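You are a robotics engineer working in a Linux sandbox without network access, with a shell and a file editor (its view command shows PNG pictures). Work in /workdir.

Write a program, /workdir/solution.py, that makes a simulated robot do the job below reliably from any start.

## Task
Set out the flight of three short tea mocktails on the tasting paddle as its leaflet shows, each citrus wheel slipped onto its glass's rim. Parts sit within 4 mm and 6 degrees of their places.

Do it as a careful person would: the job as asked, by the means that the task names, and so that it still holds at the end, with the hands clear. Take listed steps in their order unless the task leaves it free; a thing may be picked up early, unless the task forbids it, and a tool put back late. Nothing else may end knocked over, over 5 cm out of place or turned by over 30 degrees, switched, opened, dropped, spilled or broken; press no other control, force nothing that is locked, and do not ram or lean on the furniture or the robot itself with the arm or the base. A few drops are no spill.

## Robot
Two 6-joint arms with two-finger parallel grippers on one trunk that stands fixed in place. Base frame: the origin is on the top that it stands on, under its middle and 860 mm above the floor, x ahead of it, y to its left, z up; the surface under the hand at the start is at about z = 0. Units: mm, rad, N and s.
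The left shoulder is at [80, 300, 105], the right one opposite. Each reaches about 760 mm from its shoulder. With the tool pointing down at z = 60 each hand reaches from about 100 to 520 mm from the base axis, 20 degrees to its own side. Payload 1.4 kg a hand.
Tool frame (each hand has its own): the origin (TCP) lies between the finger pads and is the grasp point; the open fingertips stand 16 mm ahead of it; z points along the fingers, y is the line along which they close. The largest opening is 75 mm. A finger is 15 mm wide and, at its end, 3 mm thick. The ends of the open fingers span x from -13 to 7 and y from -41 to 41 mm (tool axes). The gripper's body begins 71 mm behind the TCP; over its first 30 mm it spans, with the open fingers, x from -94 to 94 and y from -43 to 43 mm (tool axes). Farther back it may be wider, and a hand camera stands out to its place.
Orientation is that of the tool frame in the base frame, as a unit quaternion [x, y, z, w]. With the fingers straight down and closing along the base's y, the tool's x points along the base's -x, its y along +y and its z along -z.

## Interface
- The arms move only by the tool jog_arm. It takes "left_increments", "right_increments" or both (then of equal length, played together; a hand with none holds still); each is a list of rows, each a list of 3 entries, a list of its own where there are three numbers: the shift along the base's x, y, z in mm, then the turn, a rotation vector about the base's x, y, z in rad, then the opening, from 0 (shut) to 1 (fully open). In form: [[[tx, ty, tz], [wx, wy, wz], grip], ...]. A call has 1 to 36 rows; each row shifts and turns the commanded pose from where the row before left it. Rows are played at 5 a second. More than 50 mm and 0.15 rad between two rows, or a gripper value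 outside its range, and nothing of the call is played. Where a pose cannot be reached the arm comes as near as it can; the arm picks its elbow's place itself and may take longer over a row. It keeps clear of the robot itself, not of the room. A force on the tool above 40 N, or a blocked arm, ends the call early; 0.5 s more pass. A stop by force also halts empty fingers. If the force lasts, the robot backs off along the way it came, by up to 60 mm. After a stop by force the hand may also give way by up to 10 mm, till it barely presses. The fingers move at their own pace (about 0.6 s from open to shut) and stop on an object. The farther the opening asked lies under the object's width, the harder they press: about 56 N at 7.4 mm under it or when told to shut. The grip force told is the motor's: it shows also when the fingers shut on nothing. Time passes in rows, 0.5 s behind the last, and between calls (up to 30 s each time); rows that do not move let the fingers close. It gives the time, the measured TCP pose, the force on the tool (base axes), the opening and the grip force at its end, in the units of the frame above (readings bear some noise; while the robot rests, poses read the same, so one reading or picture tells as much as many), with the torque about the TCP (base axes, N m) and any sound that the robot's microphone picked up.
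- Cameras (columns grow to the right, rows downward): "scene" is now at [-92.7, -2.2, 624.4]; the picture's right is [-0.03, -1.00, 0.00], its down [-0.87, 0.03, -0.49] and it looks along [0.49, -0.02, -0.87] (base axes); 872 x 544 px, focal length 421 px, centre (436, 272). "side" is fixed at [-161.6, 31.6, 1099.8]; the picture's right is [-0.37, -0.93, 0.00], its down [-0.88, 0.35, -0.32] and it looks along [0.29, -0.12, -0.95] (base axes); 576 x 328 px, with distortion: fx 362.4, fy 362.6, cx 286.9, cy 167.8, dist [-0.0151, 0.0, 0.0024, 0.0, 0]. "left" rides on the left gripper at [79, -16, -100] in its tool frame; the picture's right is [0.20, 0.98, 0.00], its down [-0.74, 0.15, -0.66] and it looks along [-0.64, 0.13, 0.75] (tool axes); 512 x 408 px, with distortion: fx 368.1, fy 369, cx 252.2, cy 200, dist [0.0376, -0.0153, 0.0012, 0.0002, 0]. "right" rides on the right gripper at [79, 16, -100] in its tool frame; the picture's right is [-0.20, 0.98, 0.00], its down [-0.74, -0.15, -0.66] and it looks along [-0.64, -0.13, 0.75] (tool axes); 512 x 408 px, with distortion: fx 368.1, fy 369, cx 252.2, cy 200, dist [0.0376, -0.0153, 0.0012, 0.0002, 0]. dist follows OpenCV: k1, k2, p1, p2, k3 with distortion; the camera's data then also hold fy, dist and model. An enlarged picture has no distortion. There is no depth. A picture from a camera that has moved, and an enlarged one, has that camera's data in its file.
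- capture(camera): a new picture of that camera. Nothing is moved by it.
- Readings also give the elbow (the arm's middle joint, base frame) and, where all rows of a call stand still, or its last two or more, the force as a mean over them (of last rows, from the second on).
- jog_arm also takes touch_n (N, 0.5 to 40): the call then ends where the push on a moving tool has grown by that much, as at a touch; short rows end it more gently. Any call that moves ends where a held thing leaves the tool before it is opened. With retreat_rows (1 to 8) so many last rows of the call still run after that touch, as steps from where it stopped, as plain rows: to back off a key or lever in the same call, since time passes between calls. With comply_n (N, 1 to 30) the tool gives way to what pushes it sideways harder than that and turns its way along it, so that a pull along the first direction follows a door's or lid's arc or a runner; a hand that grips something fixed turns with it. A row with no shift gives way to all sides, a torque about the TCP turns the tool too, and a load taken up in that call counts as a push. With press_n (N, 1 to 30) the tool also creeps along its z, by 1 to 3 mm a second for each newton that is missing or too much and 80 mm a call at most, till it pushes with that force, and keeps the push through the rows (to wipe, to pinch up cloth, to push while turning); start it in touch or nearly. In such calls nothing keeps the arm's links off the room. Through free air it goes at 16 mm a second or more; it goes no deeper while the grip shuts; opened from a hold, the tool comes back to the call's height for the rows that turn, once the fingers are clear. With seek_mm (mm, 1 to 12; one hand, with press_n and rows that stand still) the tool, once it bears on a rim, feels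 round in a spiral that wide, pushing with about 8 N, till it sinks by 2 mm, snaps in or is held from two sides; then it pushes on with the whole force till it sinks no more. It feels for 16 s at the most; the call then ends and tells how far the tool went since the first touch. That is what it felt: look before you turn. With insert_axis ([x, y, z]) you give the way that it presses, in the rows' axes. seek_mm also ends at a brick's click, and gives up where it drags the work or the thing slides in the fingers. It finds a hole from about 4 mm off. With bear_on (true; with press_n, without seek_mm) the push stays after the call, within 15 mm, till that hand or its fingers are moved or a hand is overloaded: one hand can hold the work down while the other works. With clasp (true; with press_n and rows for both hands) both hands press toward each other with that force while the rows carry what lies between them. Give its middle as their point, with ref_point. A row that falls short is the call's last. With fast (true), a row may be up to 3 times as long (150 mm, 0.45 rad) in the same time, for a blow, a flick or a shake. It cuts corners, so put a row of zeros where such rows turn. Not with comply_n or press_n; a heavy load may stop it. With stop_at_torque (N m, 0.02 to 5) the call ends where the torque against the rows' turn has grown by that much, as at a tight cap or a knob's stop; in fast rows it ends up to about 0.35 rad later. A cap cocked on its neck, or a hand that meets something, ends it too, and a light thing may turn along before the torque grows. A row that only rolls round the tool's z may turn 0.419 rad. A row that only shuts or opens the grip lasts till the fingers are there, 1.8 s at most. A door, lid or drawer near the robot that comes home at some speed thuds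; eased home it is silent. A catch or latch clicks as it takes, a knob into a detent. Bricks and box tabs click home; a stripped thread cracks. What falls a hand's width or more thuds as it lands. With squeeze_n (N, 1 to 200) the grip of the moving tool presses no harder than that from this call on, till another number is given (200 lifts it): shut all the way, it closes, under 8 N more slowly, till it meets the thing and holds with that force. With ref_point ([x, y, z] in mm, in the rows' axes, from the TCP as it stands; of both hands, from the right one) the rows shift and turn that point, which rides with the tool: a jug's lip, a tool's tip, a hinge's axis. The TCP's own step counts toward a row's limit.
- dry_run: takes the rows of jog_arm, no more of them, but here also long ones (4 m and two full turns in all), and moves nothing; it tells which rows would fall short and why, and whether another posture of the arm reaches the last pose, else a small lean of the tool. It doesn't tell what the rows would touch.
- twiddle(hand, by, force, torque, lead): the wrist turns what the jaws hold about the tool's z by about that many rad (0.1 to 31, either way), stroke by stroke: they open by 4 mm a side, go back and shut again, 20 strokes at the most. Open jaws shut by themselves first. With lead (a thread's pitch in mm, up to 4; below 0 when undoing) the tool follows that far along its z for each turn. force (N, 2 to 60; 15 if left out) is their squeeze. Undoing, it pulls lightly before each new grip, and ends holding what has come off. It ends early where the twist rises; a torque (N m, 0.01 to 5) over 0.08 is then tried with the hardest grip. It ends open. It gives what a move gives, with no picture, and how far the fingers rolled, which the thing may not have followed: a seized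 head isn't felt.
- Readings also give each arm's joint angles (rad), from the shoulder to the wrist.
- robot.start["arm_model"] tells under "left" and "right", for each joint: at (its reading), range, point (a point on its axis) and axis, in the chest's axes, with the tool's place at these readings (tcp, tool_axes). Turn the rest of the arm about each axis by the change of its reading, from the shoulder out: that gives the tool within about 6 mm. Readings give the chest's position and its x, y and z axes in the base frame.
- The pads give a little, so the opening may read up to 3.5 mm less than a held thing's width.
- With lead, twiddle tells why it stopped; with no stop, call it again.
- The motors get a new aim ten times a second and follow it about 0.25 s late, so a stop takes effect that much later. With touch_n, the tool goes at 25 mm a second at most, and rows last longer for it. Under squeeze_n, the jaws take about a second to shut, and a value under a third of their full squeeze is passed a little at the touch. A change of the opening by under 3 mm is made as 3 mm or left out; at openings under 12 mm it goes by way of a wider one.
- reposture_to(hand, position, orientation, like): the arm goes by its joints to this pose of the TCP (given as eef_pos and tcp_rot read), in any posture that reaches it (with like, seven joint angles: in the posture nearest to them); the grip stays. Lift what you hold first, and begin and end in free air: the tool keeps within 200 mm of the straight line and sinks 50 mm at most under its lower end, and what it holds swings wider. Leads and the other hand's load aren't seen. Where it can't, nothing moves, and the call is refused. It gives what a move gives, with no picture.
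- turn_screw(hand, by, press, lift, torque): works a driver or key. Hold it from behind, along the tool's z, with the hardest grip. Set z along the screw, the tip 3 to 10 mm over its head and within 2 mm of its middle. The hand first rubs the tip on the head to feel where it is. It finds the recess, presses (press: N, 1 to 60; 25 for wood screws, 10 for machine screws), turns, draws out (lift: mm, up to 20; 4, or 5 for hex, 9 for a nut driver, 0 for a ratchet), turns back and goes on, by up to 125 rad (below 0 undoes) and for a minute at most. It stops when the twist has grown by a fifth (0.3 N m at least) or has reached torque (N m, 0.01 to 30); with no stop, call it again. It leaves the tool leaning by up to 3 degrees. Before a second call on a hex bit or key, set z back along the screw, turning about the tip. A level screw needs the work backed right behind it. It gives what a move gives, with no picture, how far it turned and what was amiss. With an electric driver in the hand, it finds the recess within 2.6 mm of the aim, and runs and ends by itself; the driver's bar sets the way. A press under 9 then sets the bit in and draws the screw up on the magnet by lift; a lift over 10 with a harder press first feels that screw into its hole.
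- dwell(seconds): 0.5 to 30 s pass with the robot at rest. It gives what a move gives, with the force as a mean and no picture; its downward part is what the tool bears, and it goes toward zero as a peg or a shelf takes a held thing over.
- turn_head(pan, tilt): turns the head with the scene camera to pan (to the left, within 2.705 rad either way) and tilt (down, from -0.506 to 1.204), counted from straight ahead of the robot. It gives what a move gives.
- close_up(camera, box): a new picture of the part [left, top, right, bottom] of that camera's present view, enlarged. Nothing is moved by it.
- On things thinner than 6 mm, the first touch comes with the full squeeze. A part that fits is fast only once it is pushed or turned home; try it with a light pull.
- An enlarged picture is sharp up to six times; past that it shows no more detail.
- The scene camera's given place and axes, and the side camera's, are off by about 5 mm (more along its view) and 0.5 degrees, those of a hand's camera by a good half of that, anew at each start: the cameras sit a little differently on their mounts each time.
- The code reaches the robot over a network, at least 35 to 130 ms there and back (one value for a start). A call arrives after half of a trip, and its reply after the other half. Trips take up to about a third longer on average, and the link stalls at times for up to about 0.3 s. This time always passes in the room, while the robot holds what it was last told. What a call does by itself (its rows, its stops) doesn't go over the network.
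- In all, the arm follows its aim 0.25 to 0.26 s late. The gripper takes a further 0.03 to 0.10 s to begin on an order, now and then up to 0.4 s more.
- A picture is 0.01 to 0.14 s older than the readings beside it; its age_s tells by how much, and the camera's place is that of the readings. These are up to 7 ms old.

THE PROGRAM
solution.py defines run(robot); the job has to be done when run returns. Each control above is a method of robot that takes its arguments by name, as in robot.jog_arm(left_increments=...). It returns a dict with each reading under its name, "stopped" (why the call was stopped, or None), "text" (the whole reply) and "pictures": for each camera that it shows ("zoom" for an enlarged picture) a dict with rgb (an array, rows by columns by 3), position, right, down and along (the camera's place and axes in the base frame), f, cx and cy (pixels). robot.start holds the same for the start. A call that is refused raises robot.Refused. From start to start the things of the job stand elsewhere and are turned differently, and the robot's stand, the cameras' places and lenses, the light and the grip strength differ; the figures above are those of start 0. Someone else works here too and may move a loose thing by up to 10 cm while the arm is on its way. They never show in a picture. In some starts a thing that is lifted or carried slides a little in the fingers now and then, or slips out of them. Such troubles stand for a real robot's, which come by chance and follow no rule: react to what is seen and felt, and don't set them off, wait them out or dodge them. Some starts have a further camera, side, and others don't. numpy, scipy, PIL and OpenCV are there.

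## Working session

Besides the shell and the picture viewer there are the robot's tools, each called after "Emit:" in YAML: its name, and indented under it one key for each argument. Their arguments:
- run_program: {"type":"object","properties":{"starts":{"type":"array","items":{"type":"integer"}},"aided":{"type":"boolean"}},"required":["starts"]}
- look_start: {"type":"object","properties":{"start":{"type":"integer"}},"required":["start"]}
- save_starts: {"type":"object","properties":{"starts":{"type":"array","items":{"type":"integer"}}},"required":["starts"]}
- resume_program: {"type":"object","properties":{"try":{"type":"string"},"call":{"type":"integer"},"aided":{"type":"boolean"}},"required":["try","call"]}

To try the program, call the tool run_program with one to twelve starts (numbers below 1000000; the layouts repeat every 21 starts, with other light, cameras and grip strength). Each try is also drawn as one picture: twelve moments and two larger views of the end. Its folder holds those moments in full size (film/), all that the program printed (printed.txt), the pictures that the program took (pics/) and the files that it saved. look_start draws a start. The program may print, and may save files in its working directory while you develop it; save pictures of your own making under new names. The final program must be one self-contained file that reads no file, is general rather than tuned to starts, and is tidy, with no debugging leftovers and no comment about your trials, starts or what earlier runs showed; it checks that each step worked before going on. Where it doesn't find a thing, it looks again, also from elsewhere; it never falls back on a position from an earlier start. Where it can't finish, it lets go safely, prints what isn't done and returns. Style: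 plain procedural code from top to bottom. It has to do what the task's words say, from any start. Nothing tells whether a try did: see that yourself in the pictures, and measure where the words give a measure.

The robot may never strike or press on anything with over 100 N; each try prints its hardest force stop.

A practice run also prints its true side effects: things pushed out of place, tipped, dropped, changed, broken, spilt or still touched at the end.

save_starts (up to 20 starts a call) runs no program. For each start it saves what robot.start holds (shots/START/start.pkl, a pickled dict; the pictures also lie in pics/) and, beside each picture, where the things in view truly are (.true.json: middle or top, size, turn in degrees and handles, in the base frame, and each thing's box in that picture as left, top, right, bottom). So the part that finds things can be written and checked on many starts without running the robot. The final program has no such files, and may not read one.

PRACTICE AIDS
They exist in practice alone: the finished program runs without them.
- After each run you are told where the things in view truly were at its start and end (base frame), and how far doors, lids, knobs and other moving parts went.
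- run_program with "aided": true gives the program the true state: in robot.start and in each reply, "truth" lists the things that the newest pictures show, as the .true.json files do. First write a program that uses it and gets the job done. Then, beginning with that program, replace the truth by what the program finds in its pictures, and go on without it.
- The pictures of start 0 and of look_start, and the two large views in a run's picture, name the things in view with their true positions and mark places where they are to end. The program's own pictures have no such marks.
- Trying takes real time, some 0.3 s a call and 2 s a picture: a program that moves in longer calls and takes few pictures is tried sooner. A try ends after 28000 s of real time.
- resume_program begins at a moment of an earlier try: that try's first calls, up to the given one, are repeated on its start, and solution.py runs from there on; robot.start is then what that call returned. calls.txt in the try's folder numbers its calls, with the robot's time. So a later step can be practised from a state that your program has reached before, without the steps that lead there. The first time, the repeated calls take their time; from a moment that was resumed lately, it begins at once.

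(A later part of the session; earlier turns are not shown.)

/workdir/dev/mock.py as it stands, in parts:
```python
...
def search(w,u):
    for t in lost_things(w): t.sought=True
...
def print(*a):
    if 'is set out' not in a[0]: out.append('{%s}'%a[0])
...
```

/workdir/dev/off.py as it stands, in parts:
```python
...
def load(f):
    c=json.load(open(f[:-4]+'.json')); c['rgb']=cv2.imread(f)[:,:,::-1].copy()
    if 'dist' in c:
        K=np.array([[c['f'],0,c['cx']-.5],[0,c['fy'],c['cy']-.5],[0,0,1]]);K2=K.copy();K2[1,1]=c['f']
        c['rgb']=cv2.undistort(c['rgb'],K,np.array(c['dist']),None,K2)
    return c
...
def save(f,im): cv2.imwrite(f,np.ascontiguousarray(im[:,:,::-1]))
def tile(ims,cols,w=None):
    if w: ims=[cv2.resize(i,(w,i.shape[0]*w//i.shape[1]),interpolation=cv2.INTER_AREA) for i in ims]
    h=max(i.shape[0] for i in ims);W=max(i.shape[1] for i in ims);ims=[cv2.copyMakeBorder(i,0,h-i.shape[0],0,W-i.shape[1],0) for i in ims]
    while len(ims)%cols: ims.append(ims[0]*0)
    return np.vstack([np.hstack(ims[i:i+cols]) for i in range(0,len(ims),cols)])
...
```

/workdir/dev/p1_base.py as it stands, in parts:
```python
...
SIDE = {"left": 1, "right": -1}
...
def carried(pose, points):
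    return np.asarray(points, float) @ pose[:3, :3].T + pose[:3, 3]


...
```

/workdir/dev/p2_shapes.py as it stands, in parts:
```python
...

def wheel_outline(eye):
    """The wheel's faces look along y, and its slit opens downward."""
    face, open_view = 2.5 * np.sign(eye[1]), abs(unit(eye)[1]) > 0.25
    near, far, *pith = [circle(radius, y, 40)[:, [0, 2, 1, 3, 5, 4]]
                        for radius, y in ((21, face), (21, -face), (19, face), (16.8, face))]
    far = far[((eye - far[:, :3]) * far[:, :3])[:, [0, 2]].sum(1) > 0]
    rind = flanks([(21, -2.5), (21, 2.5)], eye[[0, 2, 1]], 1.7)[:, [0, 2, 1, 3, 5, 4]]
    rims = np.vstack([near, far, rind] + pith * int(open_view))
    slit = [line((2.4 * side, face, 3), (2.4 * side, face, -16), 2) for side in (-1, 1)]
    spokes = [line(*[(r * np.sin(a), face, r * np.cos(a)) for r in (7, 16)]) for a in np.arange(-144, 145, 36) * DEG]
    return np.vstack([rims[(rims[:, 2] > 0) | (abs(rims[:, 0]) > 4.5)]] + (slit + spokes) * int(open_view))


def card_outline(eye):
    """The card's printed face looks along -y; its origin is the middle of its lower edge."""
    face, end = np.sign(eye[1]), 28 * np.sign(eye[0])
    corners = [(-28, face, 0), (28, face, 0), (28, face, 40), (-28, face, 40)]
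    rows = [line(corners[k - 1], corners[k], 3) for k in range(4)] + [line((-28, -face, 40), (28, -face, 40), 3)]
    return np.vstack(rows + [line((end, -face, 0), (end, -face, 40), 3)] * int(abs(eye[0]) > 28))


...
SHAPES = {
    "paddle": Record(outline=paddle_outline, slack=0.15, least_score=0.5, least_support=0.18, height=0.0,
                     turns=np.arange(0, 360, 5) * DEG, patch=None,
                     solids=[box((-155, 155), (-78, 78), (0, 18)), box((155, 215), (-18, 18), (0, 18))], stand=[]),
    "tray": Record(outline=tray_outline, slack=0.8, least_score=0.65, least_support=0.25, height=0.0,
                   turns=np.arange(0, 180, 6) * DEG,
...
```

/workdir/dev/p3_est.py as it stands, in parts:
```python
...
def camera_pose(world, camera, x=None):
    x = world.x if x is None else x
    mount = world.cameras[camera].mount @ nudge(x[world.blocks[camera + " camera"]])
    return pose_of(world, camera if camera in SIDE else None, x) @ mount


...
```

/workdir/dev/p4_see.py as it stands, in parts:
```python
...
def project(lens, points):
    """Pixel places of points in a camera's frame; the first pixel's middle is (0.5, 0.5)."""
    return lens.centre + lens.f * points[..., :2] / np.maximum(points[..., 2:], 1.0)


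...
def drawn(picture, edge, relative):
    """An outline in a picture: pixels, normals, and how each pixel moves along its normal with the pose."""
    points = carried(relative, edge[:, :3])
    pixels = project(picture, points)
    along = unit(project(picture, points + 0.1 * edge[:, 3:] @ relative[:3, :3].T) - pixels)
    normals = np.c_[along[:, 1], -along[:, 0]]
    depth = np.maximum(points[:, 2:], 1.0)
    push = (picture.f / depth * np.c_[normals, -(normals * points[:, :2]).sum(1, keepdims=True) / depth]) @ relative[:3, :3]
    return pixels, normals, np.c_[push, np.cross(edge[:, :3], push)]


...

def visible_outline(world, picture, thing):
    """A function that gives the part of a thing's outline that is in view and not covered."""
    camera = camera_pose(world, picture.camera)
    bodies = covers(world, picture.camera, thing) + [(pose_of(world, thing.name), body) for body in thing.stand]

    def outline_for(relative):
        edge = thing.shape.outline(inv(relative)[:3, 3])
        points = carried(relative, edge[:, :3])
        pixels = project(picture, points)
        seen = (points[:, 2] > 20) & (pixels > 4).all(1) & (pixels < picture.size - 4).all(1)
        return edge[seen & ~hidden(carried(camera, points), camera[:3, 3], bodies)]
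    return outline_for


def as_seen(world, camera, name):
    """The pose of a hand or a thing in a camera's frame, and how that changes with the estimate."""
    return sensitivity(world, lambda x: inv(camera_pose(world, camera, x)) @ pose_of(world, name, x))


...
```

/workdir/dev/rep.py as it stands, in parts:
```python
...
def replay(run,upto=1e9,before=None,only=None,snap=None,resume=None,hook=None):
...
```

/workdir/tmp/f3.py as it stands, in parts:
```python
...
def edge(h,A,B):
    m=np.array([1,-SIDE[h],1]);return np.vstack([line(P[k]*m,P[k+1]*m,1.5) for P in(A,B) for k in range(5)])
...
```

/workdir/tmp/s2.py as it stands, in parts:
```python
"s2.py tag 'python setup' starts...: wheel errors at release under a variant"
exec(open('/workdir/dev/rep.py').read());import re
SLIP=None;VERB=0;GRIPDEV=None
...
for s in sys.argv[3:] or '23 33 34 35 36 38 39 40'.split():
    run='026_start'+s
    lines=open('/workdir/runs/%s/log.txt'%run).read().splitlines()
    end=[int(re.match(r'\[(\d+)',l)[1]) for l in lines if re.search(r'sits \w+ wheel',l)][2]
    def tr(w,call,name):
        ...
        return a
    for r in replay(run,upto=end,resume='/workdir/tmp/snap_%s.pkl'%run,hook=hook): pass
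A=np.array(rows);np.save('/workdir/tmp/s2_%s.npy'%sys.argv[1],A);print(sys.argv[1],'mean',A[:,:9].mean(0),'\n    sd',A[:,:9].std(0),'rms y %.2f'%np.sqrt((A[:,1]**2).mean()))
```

View /workdir/tmp/a.png

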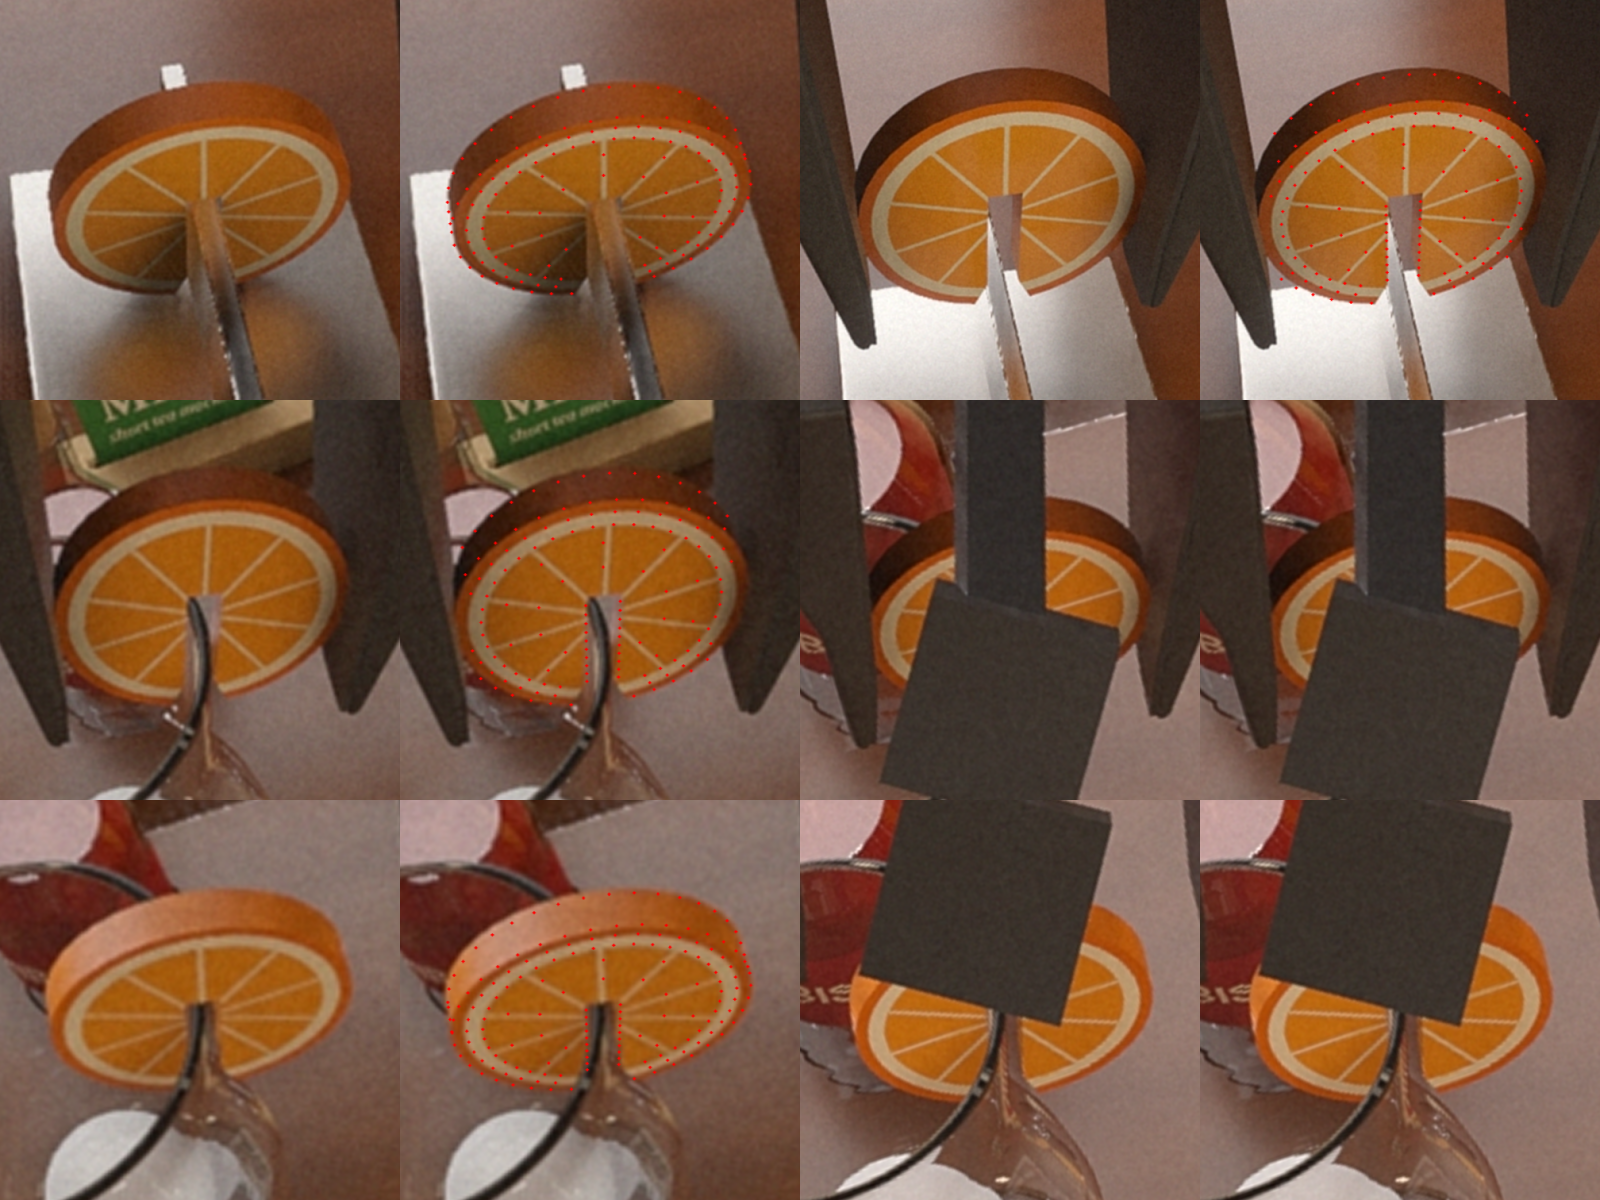

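```bash
cd /workdir; export OMP_NUM_THREADS=1 OPENBLAS_NUM_THREADS=1
cat > tmp/s4.py <<'E'
"mean offsets of the edges from each part of the wheel's outline, in mm (outward positive)"
exec(open('/workdir/dev/rep.py').read());import re
exec(sys.argv[1]);ims=[];R=[]
for s in sys.argv[2:]:
    run='026_start'+s;lines=open('/workdir/runs/%s/log.txt'%run).read().splitlines()
    end=[int(re.match(r'\[(\d+)',l)[1]) for l in lines if re.search(r'sits \w+ wheel',l)][2]
    for r in replay(run,upto=end,resume='/workdir/tmp/snap_%s.pkl'%run):
        p=r.pics[0]
        if r.thing.kind=='wheel' and r.thing.parent in SIDE and len(r.pics)==1:
            rel=inv(camera_pose(r.w,p.camera))@r.pose;eye=inv(rel)[:3,3];face=FACE*np.sign(eye[1]) if 'FACE' in globals() else 2.5*np.sign(eye[1])
            rad=np.arange(12,26,.05);ang=np.radians(np.arange(-150,151,2.))
            P=np.stack([np.outer(np.sin(ang),rad),np.full((len(ang),len(rad)),face),np.outer(np.cos(ang),rad)],-1)
            im=cv2.remap(p.rgb,(project(p,carried(rel,P))-.5).astype('f4'),None,cv2.INTER_CUBIC)
            for k in (16.8,19,21): im[::6,int((k-12)/.05)]=(255,0,0)
            ims.append(cv2.resize(im,None,fx=1,fy=2))
save('/workdir/tmp/a.png',tile(ims,6))
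E
python3 tmp/s4.py '' 34 38 40 23
```

```text
(no output)
```

View /workdir/tmp/a.png

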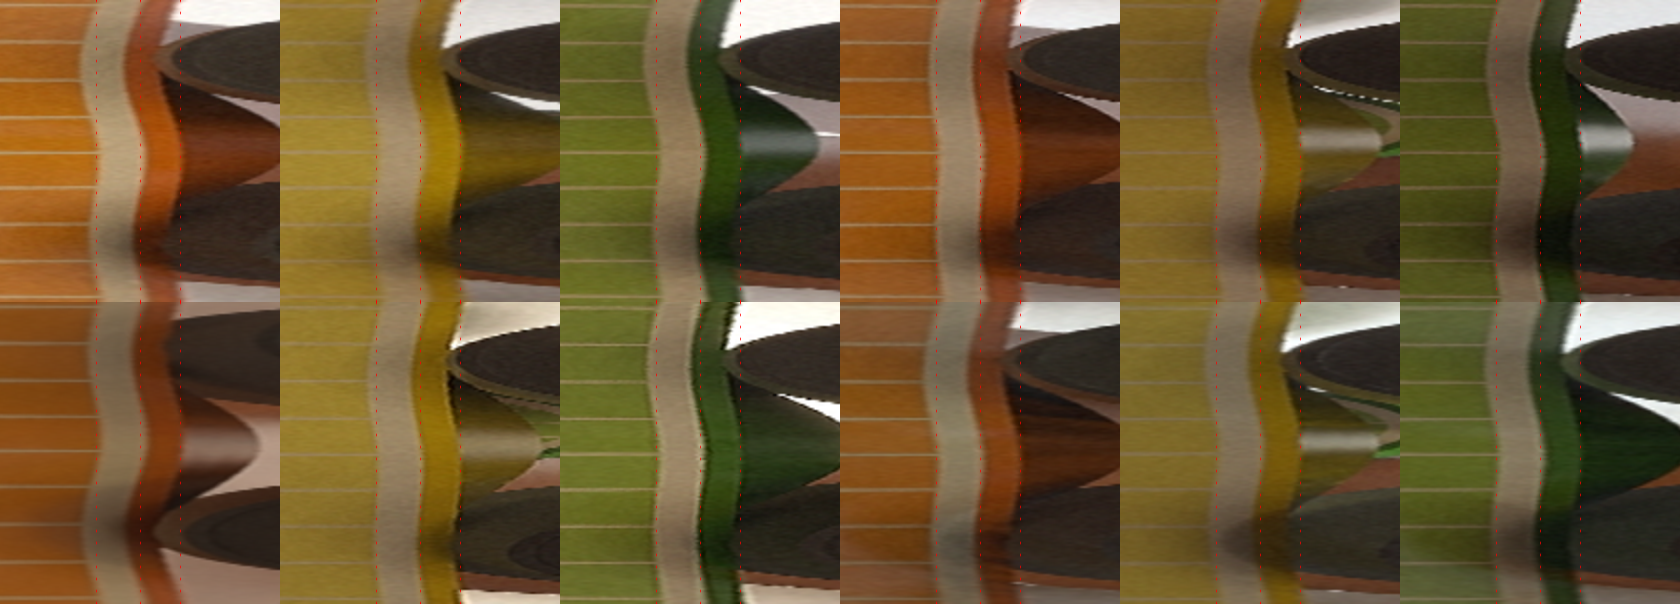

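```bash
cd /workdir; export OMP_NUM_THREADS=1 OPENBLAS_NUM_THREADS=1
cat dev/exp12.py | head -60; ls -d runs/024* runs/025*; for d in runs/025*; do grep -h -v -E "^\s+[rls] |glide|travel|find|survey|WIDE" $d/log.txt | cut -c1-140 | head -40; break; done; grep -h "shut 3[6-9]\|shut 4" runs/026*/log.txt | awk '{print $3,$4}' | tr '\n' ';'
```

```text
_S=[([0],5),([5],5),([18,13,9,5],200),([18,13,9,4.4],200),([0],2),([0],9),([18,13,9,3.6],200),([3],3),([4],2)]
def _raw(world,hand,ws,**k):
    r=world.robot.jog_arm(**{hand+'_increments':[[[0,0,0],[0,0,0],w/75] for w in ws]},**k);note_readings(world,r);world.arms[hand].grip=ws[-1]/75;return r
def run(robot):
    world=new_world(robot);get_bearings(world)
    first={17:0,0:3,29:6,12:4,13:7,16:1}[min({17:289.-25j,0:332-9j,29:331-111j,12:_P12,13:_P13,16:_P16}.items(),key=lambda kv:abs(kv[1]-complex(*[t for t in robot.start['truth'] if 'paddle' in t['name']][0]['centre'][:2])))[0]]
    for k,name in enumerate(('orange wheel','lemon wheel','lime wheel')):
        thing=world.things[name];ws,sq=_S[(first+k)%9]
        def shut_(world,hand,squeeze):
            s=''
            for _ in range(7):
                t0=_LG.L[-1][2]['t'];w0=world.arms[hand].width;r=_raw(world,hand,ws+ws[-1:]*3,squeeze_n=sq)
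                s+=' %.1f>%.1f/%.0f(%.1f)%s'%(w0,r[hand+'_width'],r[hand+'_grasp_force'],r['t']-t0,'!' if r['stopped'] else '')
                _raw(world,hand,[26]*2)
            print('EXP',ws,sq,s);take_picture(world,hand,extent(world,thing,5))
            raise Trouble('done')
        globals()['shut']=shut_
        plan=min([best_taking(surroundings(world,h,thing),thing,pose_of(world,name),g) for h in SIDE for g in HANDLING[thing.kind].grips],key=lambda p:p.cost)
        thing.column=0
        try: take(world,thing,plan)
        except Trouble as t: print(t)
        withdraw(world,plan.hand)
runs/024_start0
runs/024_start17
runs/024_start29
runs/025_start0
runs/025_start12
runs/025_start13
runs/025_start16
runs/025_start17
runs/025_start29
[33] == orange wheel 0 right 1.5 tilt 10 t None
[66] EXP [18, 13, 9, 4.4] 200  26.3>4.9/0(2.9)! 25.9>4.3/4(2.9) 26.3>4.4/0(2.7) 26.4>4.3/3(2.8) 26.3>5.1/0(3.0) 26.1>4.3/0(2.2) 26.3>4.2/4(3
[67] done
[75] == lemon wheel 0 right 1.4 tilt 10 t 156.6
[108] EXP [0] 2  26.1>3.2/6(2.7) 26.3>2.7/6(2.8) 25.7>2.7/6(2.8) 25.7>2.7/6(3.0) 25.7>2.9/6(2.9) 25.7>2.7/6(2.7) 25.7>2.7/6(2.9)
[109] done
[117] == lime wheel 0 right 1.6 tilt 10 t 211.2
[151] EXP [0] 9  25.7>3.2/12(2.7) 26.3>2.6/12(3.5) 25.6>2.6/12(2.7) 25.6>2.6/12(2.9) 25.6>2.6/11(2.9) 25.6>2.6/12(2.9) 25.6>2.6/13(2.9)
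[152] done
36.9 29.7;36.9 30.3;36.9 29.6;39.9 4.9;39.9 4.8;39.9 5.1;36.9 28.7;36.8 29.3;36.8 29.5;39.9 5.3;39.8 4.9;39.8 5.4;36.9 27.7;36.9 27.5;36.9 27.2;39.0 8.4;39.8 5.4;39.8 5.4;36.9 30.4;36.9 30.7;36.9 29.9;39.8 4.4;39.8 4.0;39.8 5.2;36.8 28.7;36.8 28.7;36.8 28.4;39.8 5.2;39.8 4.4;39.8 5.4;37.0 28.3;36.7 29.4;37.0 28.8;36.7 29.2;39.8 4.9;39.8 4.9;39.8 5.2;36.8 31.7;37.0 26.4;37.0 25.9;39.9 4.6;39.9 5.3;39.9 4.6;37.0 26.6;37.0 27.1;37.0 27.3;38.9 9.3;39.9 4.4;39.6 4.8;
```

```bash
cd /workdir; export OMP_NUM_THREADS=1 OPENBLAS_NUM_THREADS=1
sed "s/r.thing.parent in SIDE and len(r.pics)==1/r.thing.parent and r.thing.parent not in SIDE and r.event=='verdict'/; s/upto=end/upto=end+1/" tmp/s4.py > tmp/s5.py; python3 tmp/s5.py '' 34 38 40 23
```

```text
(no output)
```

View /workdir/tmp/a.png

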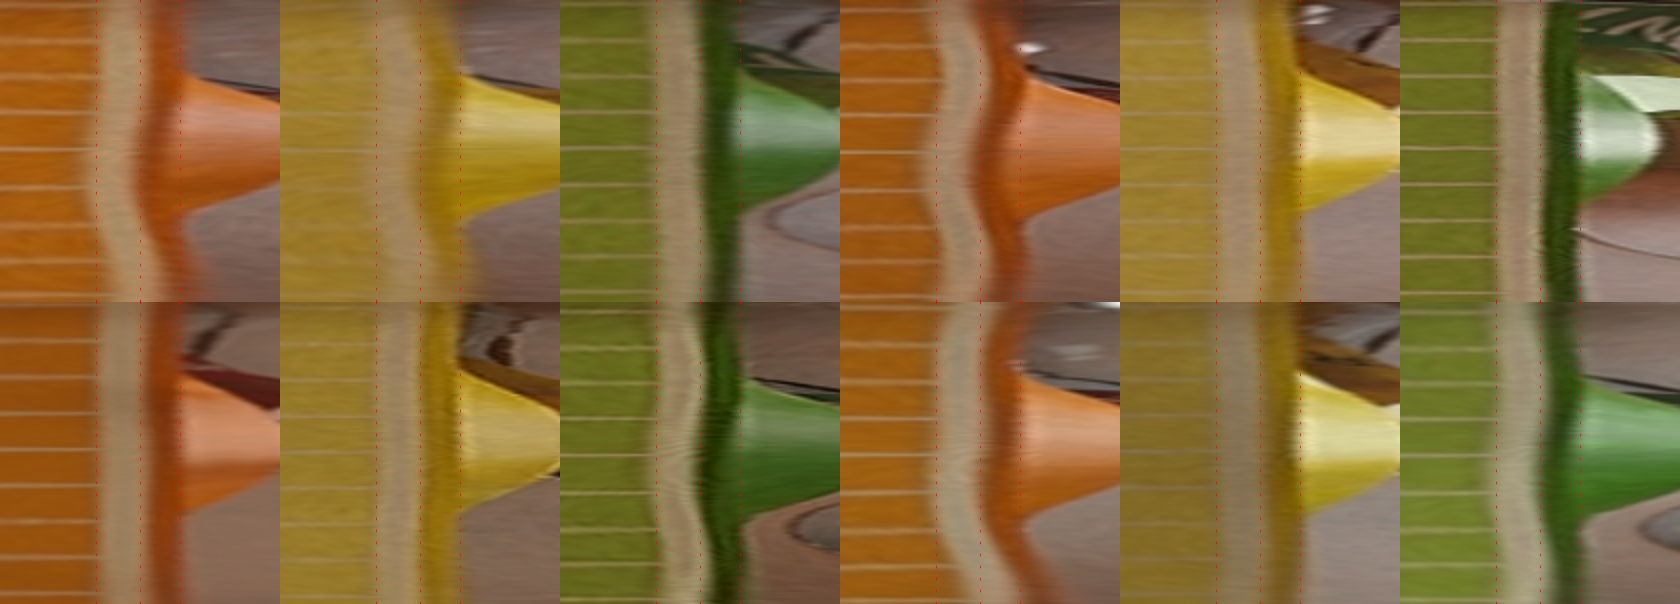

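```bash
cd /workdir; export OMP_NUM_THREADS=1 OPENBLAS_NUM_THREADS=1
cat > tmp/var.py <<'E'
def variant(T=3.0,sx=0.97,sz=1.0,R=21):
    global visible_outline
    src=open('/workdir/dev/p2_shapes.py').read();a=src.index('def wheel_outline');b=src.index('def card_outline')
    exec(src[a:b].replace('2.5',str(T)).replace('21',str(R)),globals());SHAPES['wheel'].outline=wheel_outline
    src=open('/workdir/dev/p4_see.py').read();a=src.index('def visible_outline');b=src.index('def as_seen')
    exec(src[a:b].replace("        points = carried(relative, edge[:, :3])","        if thing.kind=='wheel' and thing.parent in SIDE: edge=edge*(%f,1,%f,1,1,1)\n        points = carried(relative, edge[:, :3])"%(sx,sz)),globals())
E
V="exec(open('/workdir/tmp/var.py').read());"
(python3 tmp/s2.py a "${V}variant(3,0.97,1)" > tmp/e1.txt 2>&1; python3 tmp/s2.py c "${V}variant(3,0.96,1);SLIP=spread((0.4,0.2,0.4),(0.6,2.5,0.8))" >> tmp/e1.txt 2>&1 ) & python3 tmp/s2.py b "${V}variant(3,0.96,1)";python3 tmp/s2.py d "${V}variant(3,0.97,0.99)"; wait; cat tmp/e1.txt
```

```text
b mean [-0.38 -0.17 -0.2   0.03  0.43  0.28  0.31  0.02 -0.22] 
    sd [0.97 0.72 0.94 0.83 0.98 0.8  1.21 0.58 0.49] rms y 0.74
d mean [-0.49  0.1  -0.66 -0.32  0.32  0.77 -0.05 -0.04  0.21] 
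    sd [0.95 0.81 1.14 0.88 0.96 1.03 1.18 0.55 0.51] rms y 0.82
a mean [-0.43  0.12 -0.67 -0.38  0.31  0.78 -0.15 -0.06  0.37] 
    sd [0.95 0.9  0.87 0.85 0.96 0.79 1.17 0.54 0.52] rms y 0.91
c mean [-0.47 -0.04 -0.44 -0.13  0.34  0.56  0.14  0.    0.05] 
    sd [0.92 0.79 1.03 0.86 0.94 0.94 1.24 0.57 0.48] rms y 0.79
```

```bash
cd /workdir; export OMP_NUM_THREADS=1 OPENBLAS_NUM_THREADS=1
cat tmp/b1.py; python3 tmp/b1.py 022 2>&1 | head -30; python3 tmp/b1.py 023 | head -30; python3 - <<'E'
import numpy as np
np.set_printoptions(precision=1,suppress=True,linewidth=200)
A=np.load('/workdir/tmp/w2.npy');B=A[A[:,0]==22];ph=(B[:,9]-np.degrees(B[:,5]/27)+11.25)%22.5-11.25
print(np.c_[B[:,3]-41,ph,B[:,5],B[:,7],B[:,8]][np.argsort(B[:,3])][:14])
E
```

```text
import sys,glob,pickle,re,numpy as np
np.set_printoptions(suppress=True,precision=0,linewidth=200)
for d in sorted(glob.glob('/workdir/runs/%s*'%sys.argv[1]),key=lambda d:int(d.split('start')[1])):
    L=pickle.load(open(d+'/log.pkl','rb'));txt=open(d+'/log.txt').read()
    rel=[(int(a),b) for a,b in re.findall(r'\[(\d+)\]\s+release (\w+ \w+)',txt)];first=min([a for a,b in rel if 'wheel' in b]+[1e9])-60
    base={};seen=set()
    for i,(n,k,r) in enumerate(L):
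        if i<first or n!='jog_arm': continue
        T=r['truth'];G=[t for t in T if t['name'].endswith('glass')]
        for b in [t for t in T if t['name'].endswith('ball') and 30<t['centre'][2]<45]:
            g=min(G,key=lambda g:np.linalg.norm(np.subtract(g['centre'],b['centre'])));key=tuple(np.round(np.array(g['centre'][:2])/40));off=np.subtract(b['centre'],g['centre'])[:2]
            key=min(base,key=lambda q:np.linalg.norm(np.subtract(q,g['centre'][:2]))) if base and min(np.linalg.norm(np.subtract(q,g['centre'][:2])) for q in base)<20 else tuple(g['centre'][:2])
            base.setdefault(key,off)
            if np.linalg.norm(off-base[key])>2.5 and key not in seen:
                seen.add(key);w=min([t for t in T if 'wheel' in t['name']],key=lambda w:np.linalg.norm(np.subtract(w['centre'],g['centre'])));a,nm=min(rel,key=lambda x:abs(x[0]-i))
                print(d[-7:],i,'release',a,nm,'ball',base[key],off,'wheel z',w['centre'][2],'r',np.linalg.norm(np.subtract(w['centre'],g['centre'])[:2]).round(),'tilt',w['tilt'],'gtilt',[min([t for t in L[j][2]['truth'] if t['name'].endswith('glass')],key=lambda t:np.linalg.norm(np.subtract(t['centre'],g['centre'])))['tilt'] for j in range(i-6,i+3)])
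    print(d[-7:],'initial',[float(np.linalg.norm(v).round()) for v in base.values()])
_start0 693 release 700 orange wheel ball [ 1. -1.] [ 0. -4.] wheel z 109.0 r 31.0 tilt 13 gtilt [0, 0, 0, 0, 0, 0, 1, 0, 0]
_start0 initial [1.0, 1.0, 1.0]
_start1 initial []
_start2 695 release 701 orange wheel ball [1. 0.] [ 1. -5.] wheel z 110.0 r 31.0 tilt 12 gtilt [0, 0, 0, 0, 0, 0, 1, 0, 1]
_start2 initial [1.0, 1.0, 1.0]
_start3 initial [1.0, 1.0, 0.0]
_start4 initial [1.0, 1.0, 0.0]
_start5 initial [2.0, 0.0, 2.0]
_start6 708 release 712 orange wheel ball [0. 0.] [-1. -9.] wheel z 108.0 r 30.0 tilt 12 gtilt [0, 0, 0, 0, 0, 1, 1, 1, 1]
_start6 887 release 854 lime wheel ball [0. 0.] [ 1. 10.] wheel z 105.0 r 27.0 tilt 18 gtilt [0, 0, 0, 0, 0, 1, 1, 1, 2]
_start6 initial [1.0, 0.0, 0.0]
_start7 880 release 880 orange wheel ball [ 1. -1.] [  0. -10.] wheel z 100.0 r 29.0 tilt 14 gtilt [0, 0, 0, 0, 0, 1, 0, 0, 0]
_start7 1019 release 1022 lime wheel ball [-1. -1.] [-1. -4.] wheel z 112.0 r 32.0 tilt 14 gtilt [0, 0, 0, 0, 0, 1, 1, 0, 0]
_start7 initial [0.0, 1.0, 1.0]
_start8 723 release 730 orange wheel ball [0. 0.] [  0. -10.] wheel z 112.0 r 30.0 tilt 10 gtilt [0, 0, 0, 0, 0, 1, 0, 0, 0]
_start8 initial [0.0, 8.0, 1.0]
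_start9 initial [1.0, 0.0, 1.0]
start10 initial [2.0, 3.0, 0.0]
start11 initial []
_start1 1177 release 1176 yellow card ball [ 0. -2.] [ 9. -2.] wheel z 99.0 r 28.0 tilt 13 gtilt [0, 0, 0, 0, 0, 0, 1, 1, 0]
_start1 initial [2.0, 1.0, 1.0]
start11 initial [0.0, 0.0, 1.0]
start12 initial [1.0, 1.0, 1.0]
start13 initial [0.0, 1.0, 1.0]
start14 initial [1.0, 2.0, 10.0]
start15 1165 release 1164 yellow card ball [1. 0.] [9. 3.] wheel z 99.0 r 28.0 tilt 13 gtilt [0, 0, 0, 0, 0, 0, 1, 1, 0]
start15 initial [1.0, 1.0, 1.0]
start16 initial [1.0, 1.0, 1.0]
start17 865 release 829 lemon wheel ball [0. 1.] [ 1. -4.] wheel z 104.0 r 29.0 tilt 12 gtilt [0, 0, 0, 0, 0, 0, 1, 0, 0]
start17 initial [1.0, 1.0, 1.0]
start18 initial [0.0, 0.0, 1.0]
start19 initial [1.0, 0.0, 1.0]
start28 1039 release 1038 green card ball [1. 0.] [10. -1.] wheel z 98.0 r 28.0 tilt 13 gtilt [0, 0, 0, 0, 0, 0, 1, 1, 0]
start28 initial [2.0, 1.0, 1.0]
start29 initial [1.0, 1.0, 1.0]
[[  2.    0.5   1.    2.    1. ]
 [  3.   -0.8  -1.   -1.   -1. ]
 [  3.   -6.    1.4   1.    4. ]
 [  4.   -4.4  -1.    0.    1. ]
 [  4.   -5.9  -1.    0.    1. ]
 [  5.    9.4  -0.9   0.    0. ]
 [  5.    9.2  -0.5   0.   -2. ]
 [  5.    6.8   0.3   0.   -2. ]
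 [  5.    3.5   0.5  -1.   -1. ]
 [  7.   -7.8  -0.1   1.    4. ]
 [  7.  -10.1   0.    0.    1. ]
 [  7.   -9.5  -0.    1.    2. ]
 [  8.  -11.   -0.    0.    0. ]
 [  8.    7.5   0.   -1.   -4. ]]
```

```bash
cd /workdir; grep -H -E "slipped|did not come up|has slid|SOUND" runs/02[236]*/log.txt | sed 's#runs/##; s#/log.txt##' | cut -c1-140; cat dev/troubles.py | head -30; grep -il "slip" runs/02[236]*/*.txt | head -5; ls runs/026_start34
```

```text
022_start1:[151] The red flask has slipped out of the fingers.
022_start10:[600] Trying again: the ball 15 has slid in the fingers.
022_start2:[746] Trying again: the lemon wheel has slid in the fingers.
023_start1:[416] Trying again: the glass 5 has slid in the fingers.
023_start11:[1102] Trying again: the yellow card has slid in the fingers.
023_start13:[151] Trying again: the yellow flask has slid in the fingers.
023_start13:[153] The yellow flask has slipped out of the fingers.
023_start29:[722] Trying again: the orange wheel has slid in the fingers.
026_start34:[278] Trying again: the glass 5 has slid in the fingers.
026_start38:[203] The green flask has slipped out of the fingers.
026_start38:[315] Trying again: the glass 7 has slid in the fingers.
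"troubles.py run: true slides in the fingers and true moves of resting things"
import sys,glob,pickle,numpy as np
from scipy.spatial.transform import Rotation as R
np.set_printoptions(suppress=True,precision=1,linewidth=200)
for d in sorted(glob.glob('/workdir/runs/%s*'%sys.argv[1]),key=lambda d:int(d.split('start')[1])):
    L=pickle.load(open(d+'/log.pkl','rb'));print('#',d[-12:])
    prev=None;held={};carries=0
    for i,(n,k,r) in enumerate(L):
        if n!='jog_arm' or 'truth' not in r: continue
        T=r['truth']
        tools={h:(np.array(r[h+'_eef_pos']),R.from_quat(r[h+'_tcp_rot'])) for h in('left','right')}
        for h in tools:
            if r[h+'_grasp_force']>2 and r[h+'_width']>.5:
                t=min(T,key=lambda t:np.linalg.norm(t['centre']-tools[h][0]));rel=tools[h][1].inv().apply(t['centre']-tools[h][0])
                if np.linalg.norm(rel)>70: continue
                if h not in held: carries+=1
                elif held[h][1]==t['name'] and np.linalg.norm(rel-held[h][0])>(3.2 if len(k.get(h+'_increments',[]))<3 else 5): print('  slide',i,t['name'],rel-held[h][0],'rows',len(k.get(h+'_increments',[])),'z',t['centre'][2],'tilt',held[h][2],t['tilt'])
                held[h]=(rel,t['name'],t['tilt'])
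            else: held.pop(h,None)
        if prev:
            for t in T:
                c=np.array(t['centre']);same=[p for p in prev if p['name']==t['name']]
                if same and sum(p['name']==t['name'] for p in T)==len(same) and min(np.linalg.norm(c-p['centre']) for p in same)>3 and min(np.linalg.norm(c-tools[h][0]) for h in tools)>70:
                    p=min(same,key=lambda p:np.linalg.norm(c-p['centre']));print('  MOVED',i,t['name'],p['centre'],c)
        if r.get('stopped'): print('  stop',i,r['stopped'][:70])
        prev=T
    print('  carries',carries)
runs/022_start1/log.txt
runs/023_start13/log.txt
runs/026_start38/log.txt
calls.txt
events.pkl
film
film.png
fits.pkl
log.pkl
log.txt
pics
printed.txt
solution.py
```

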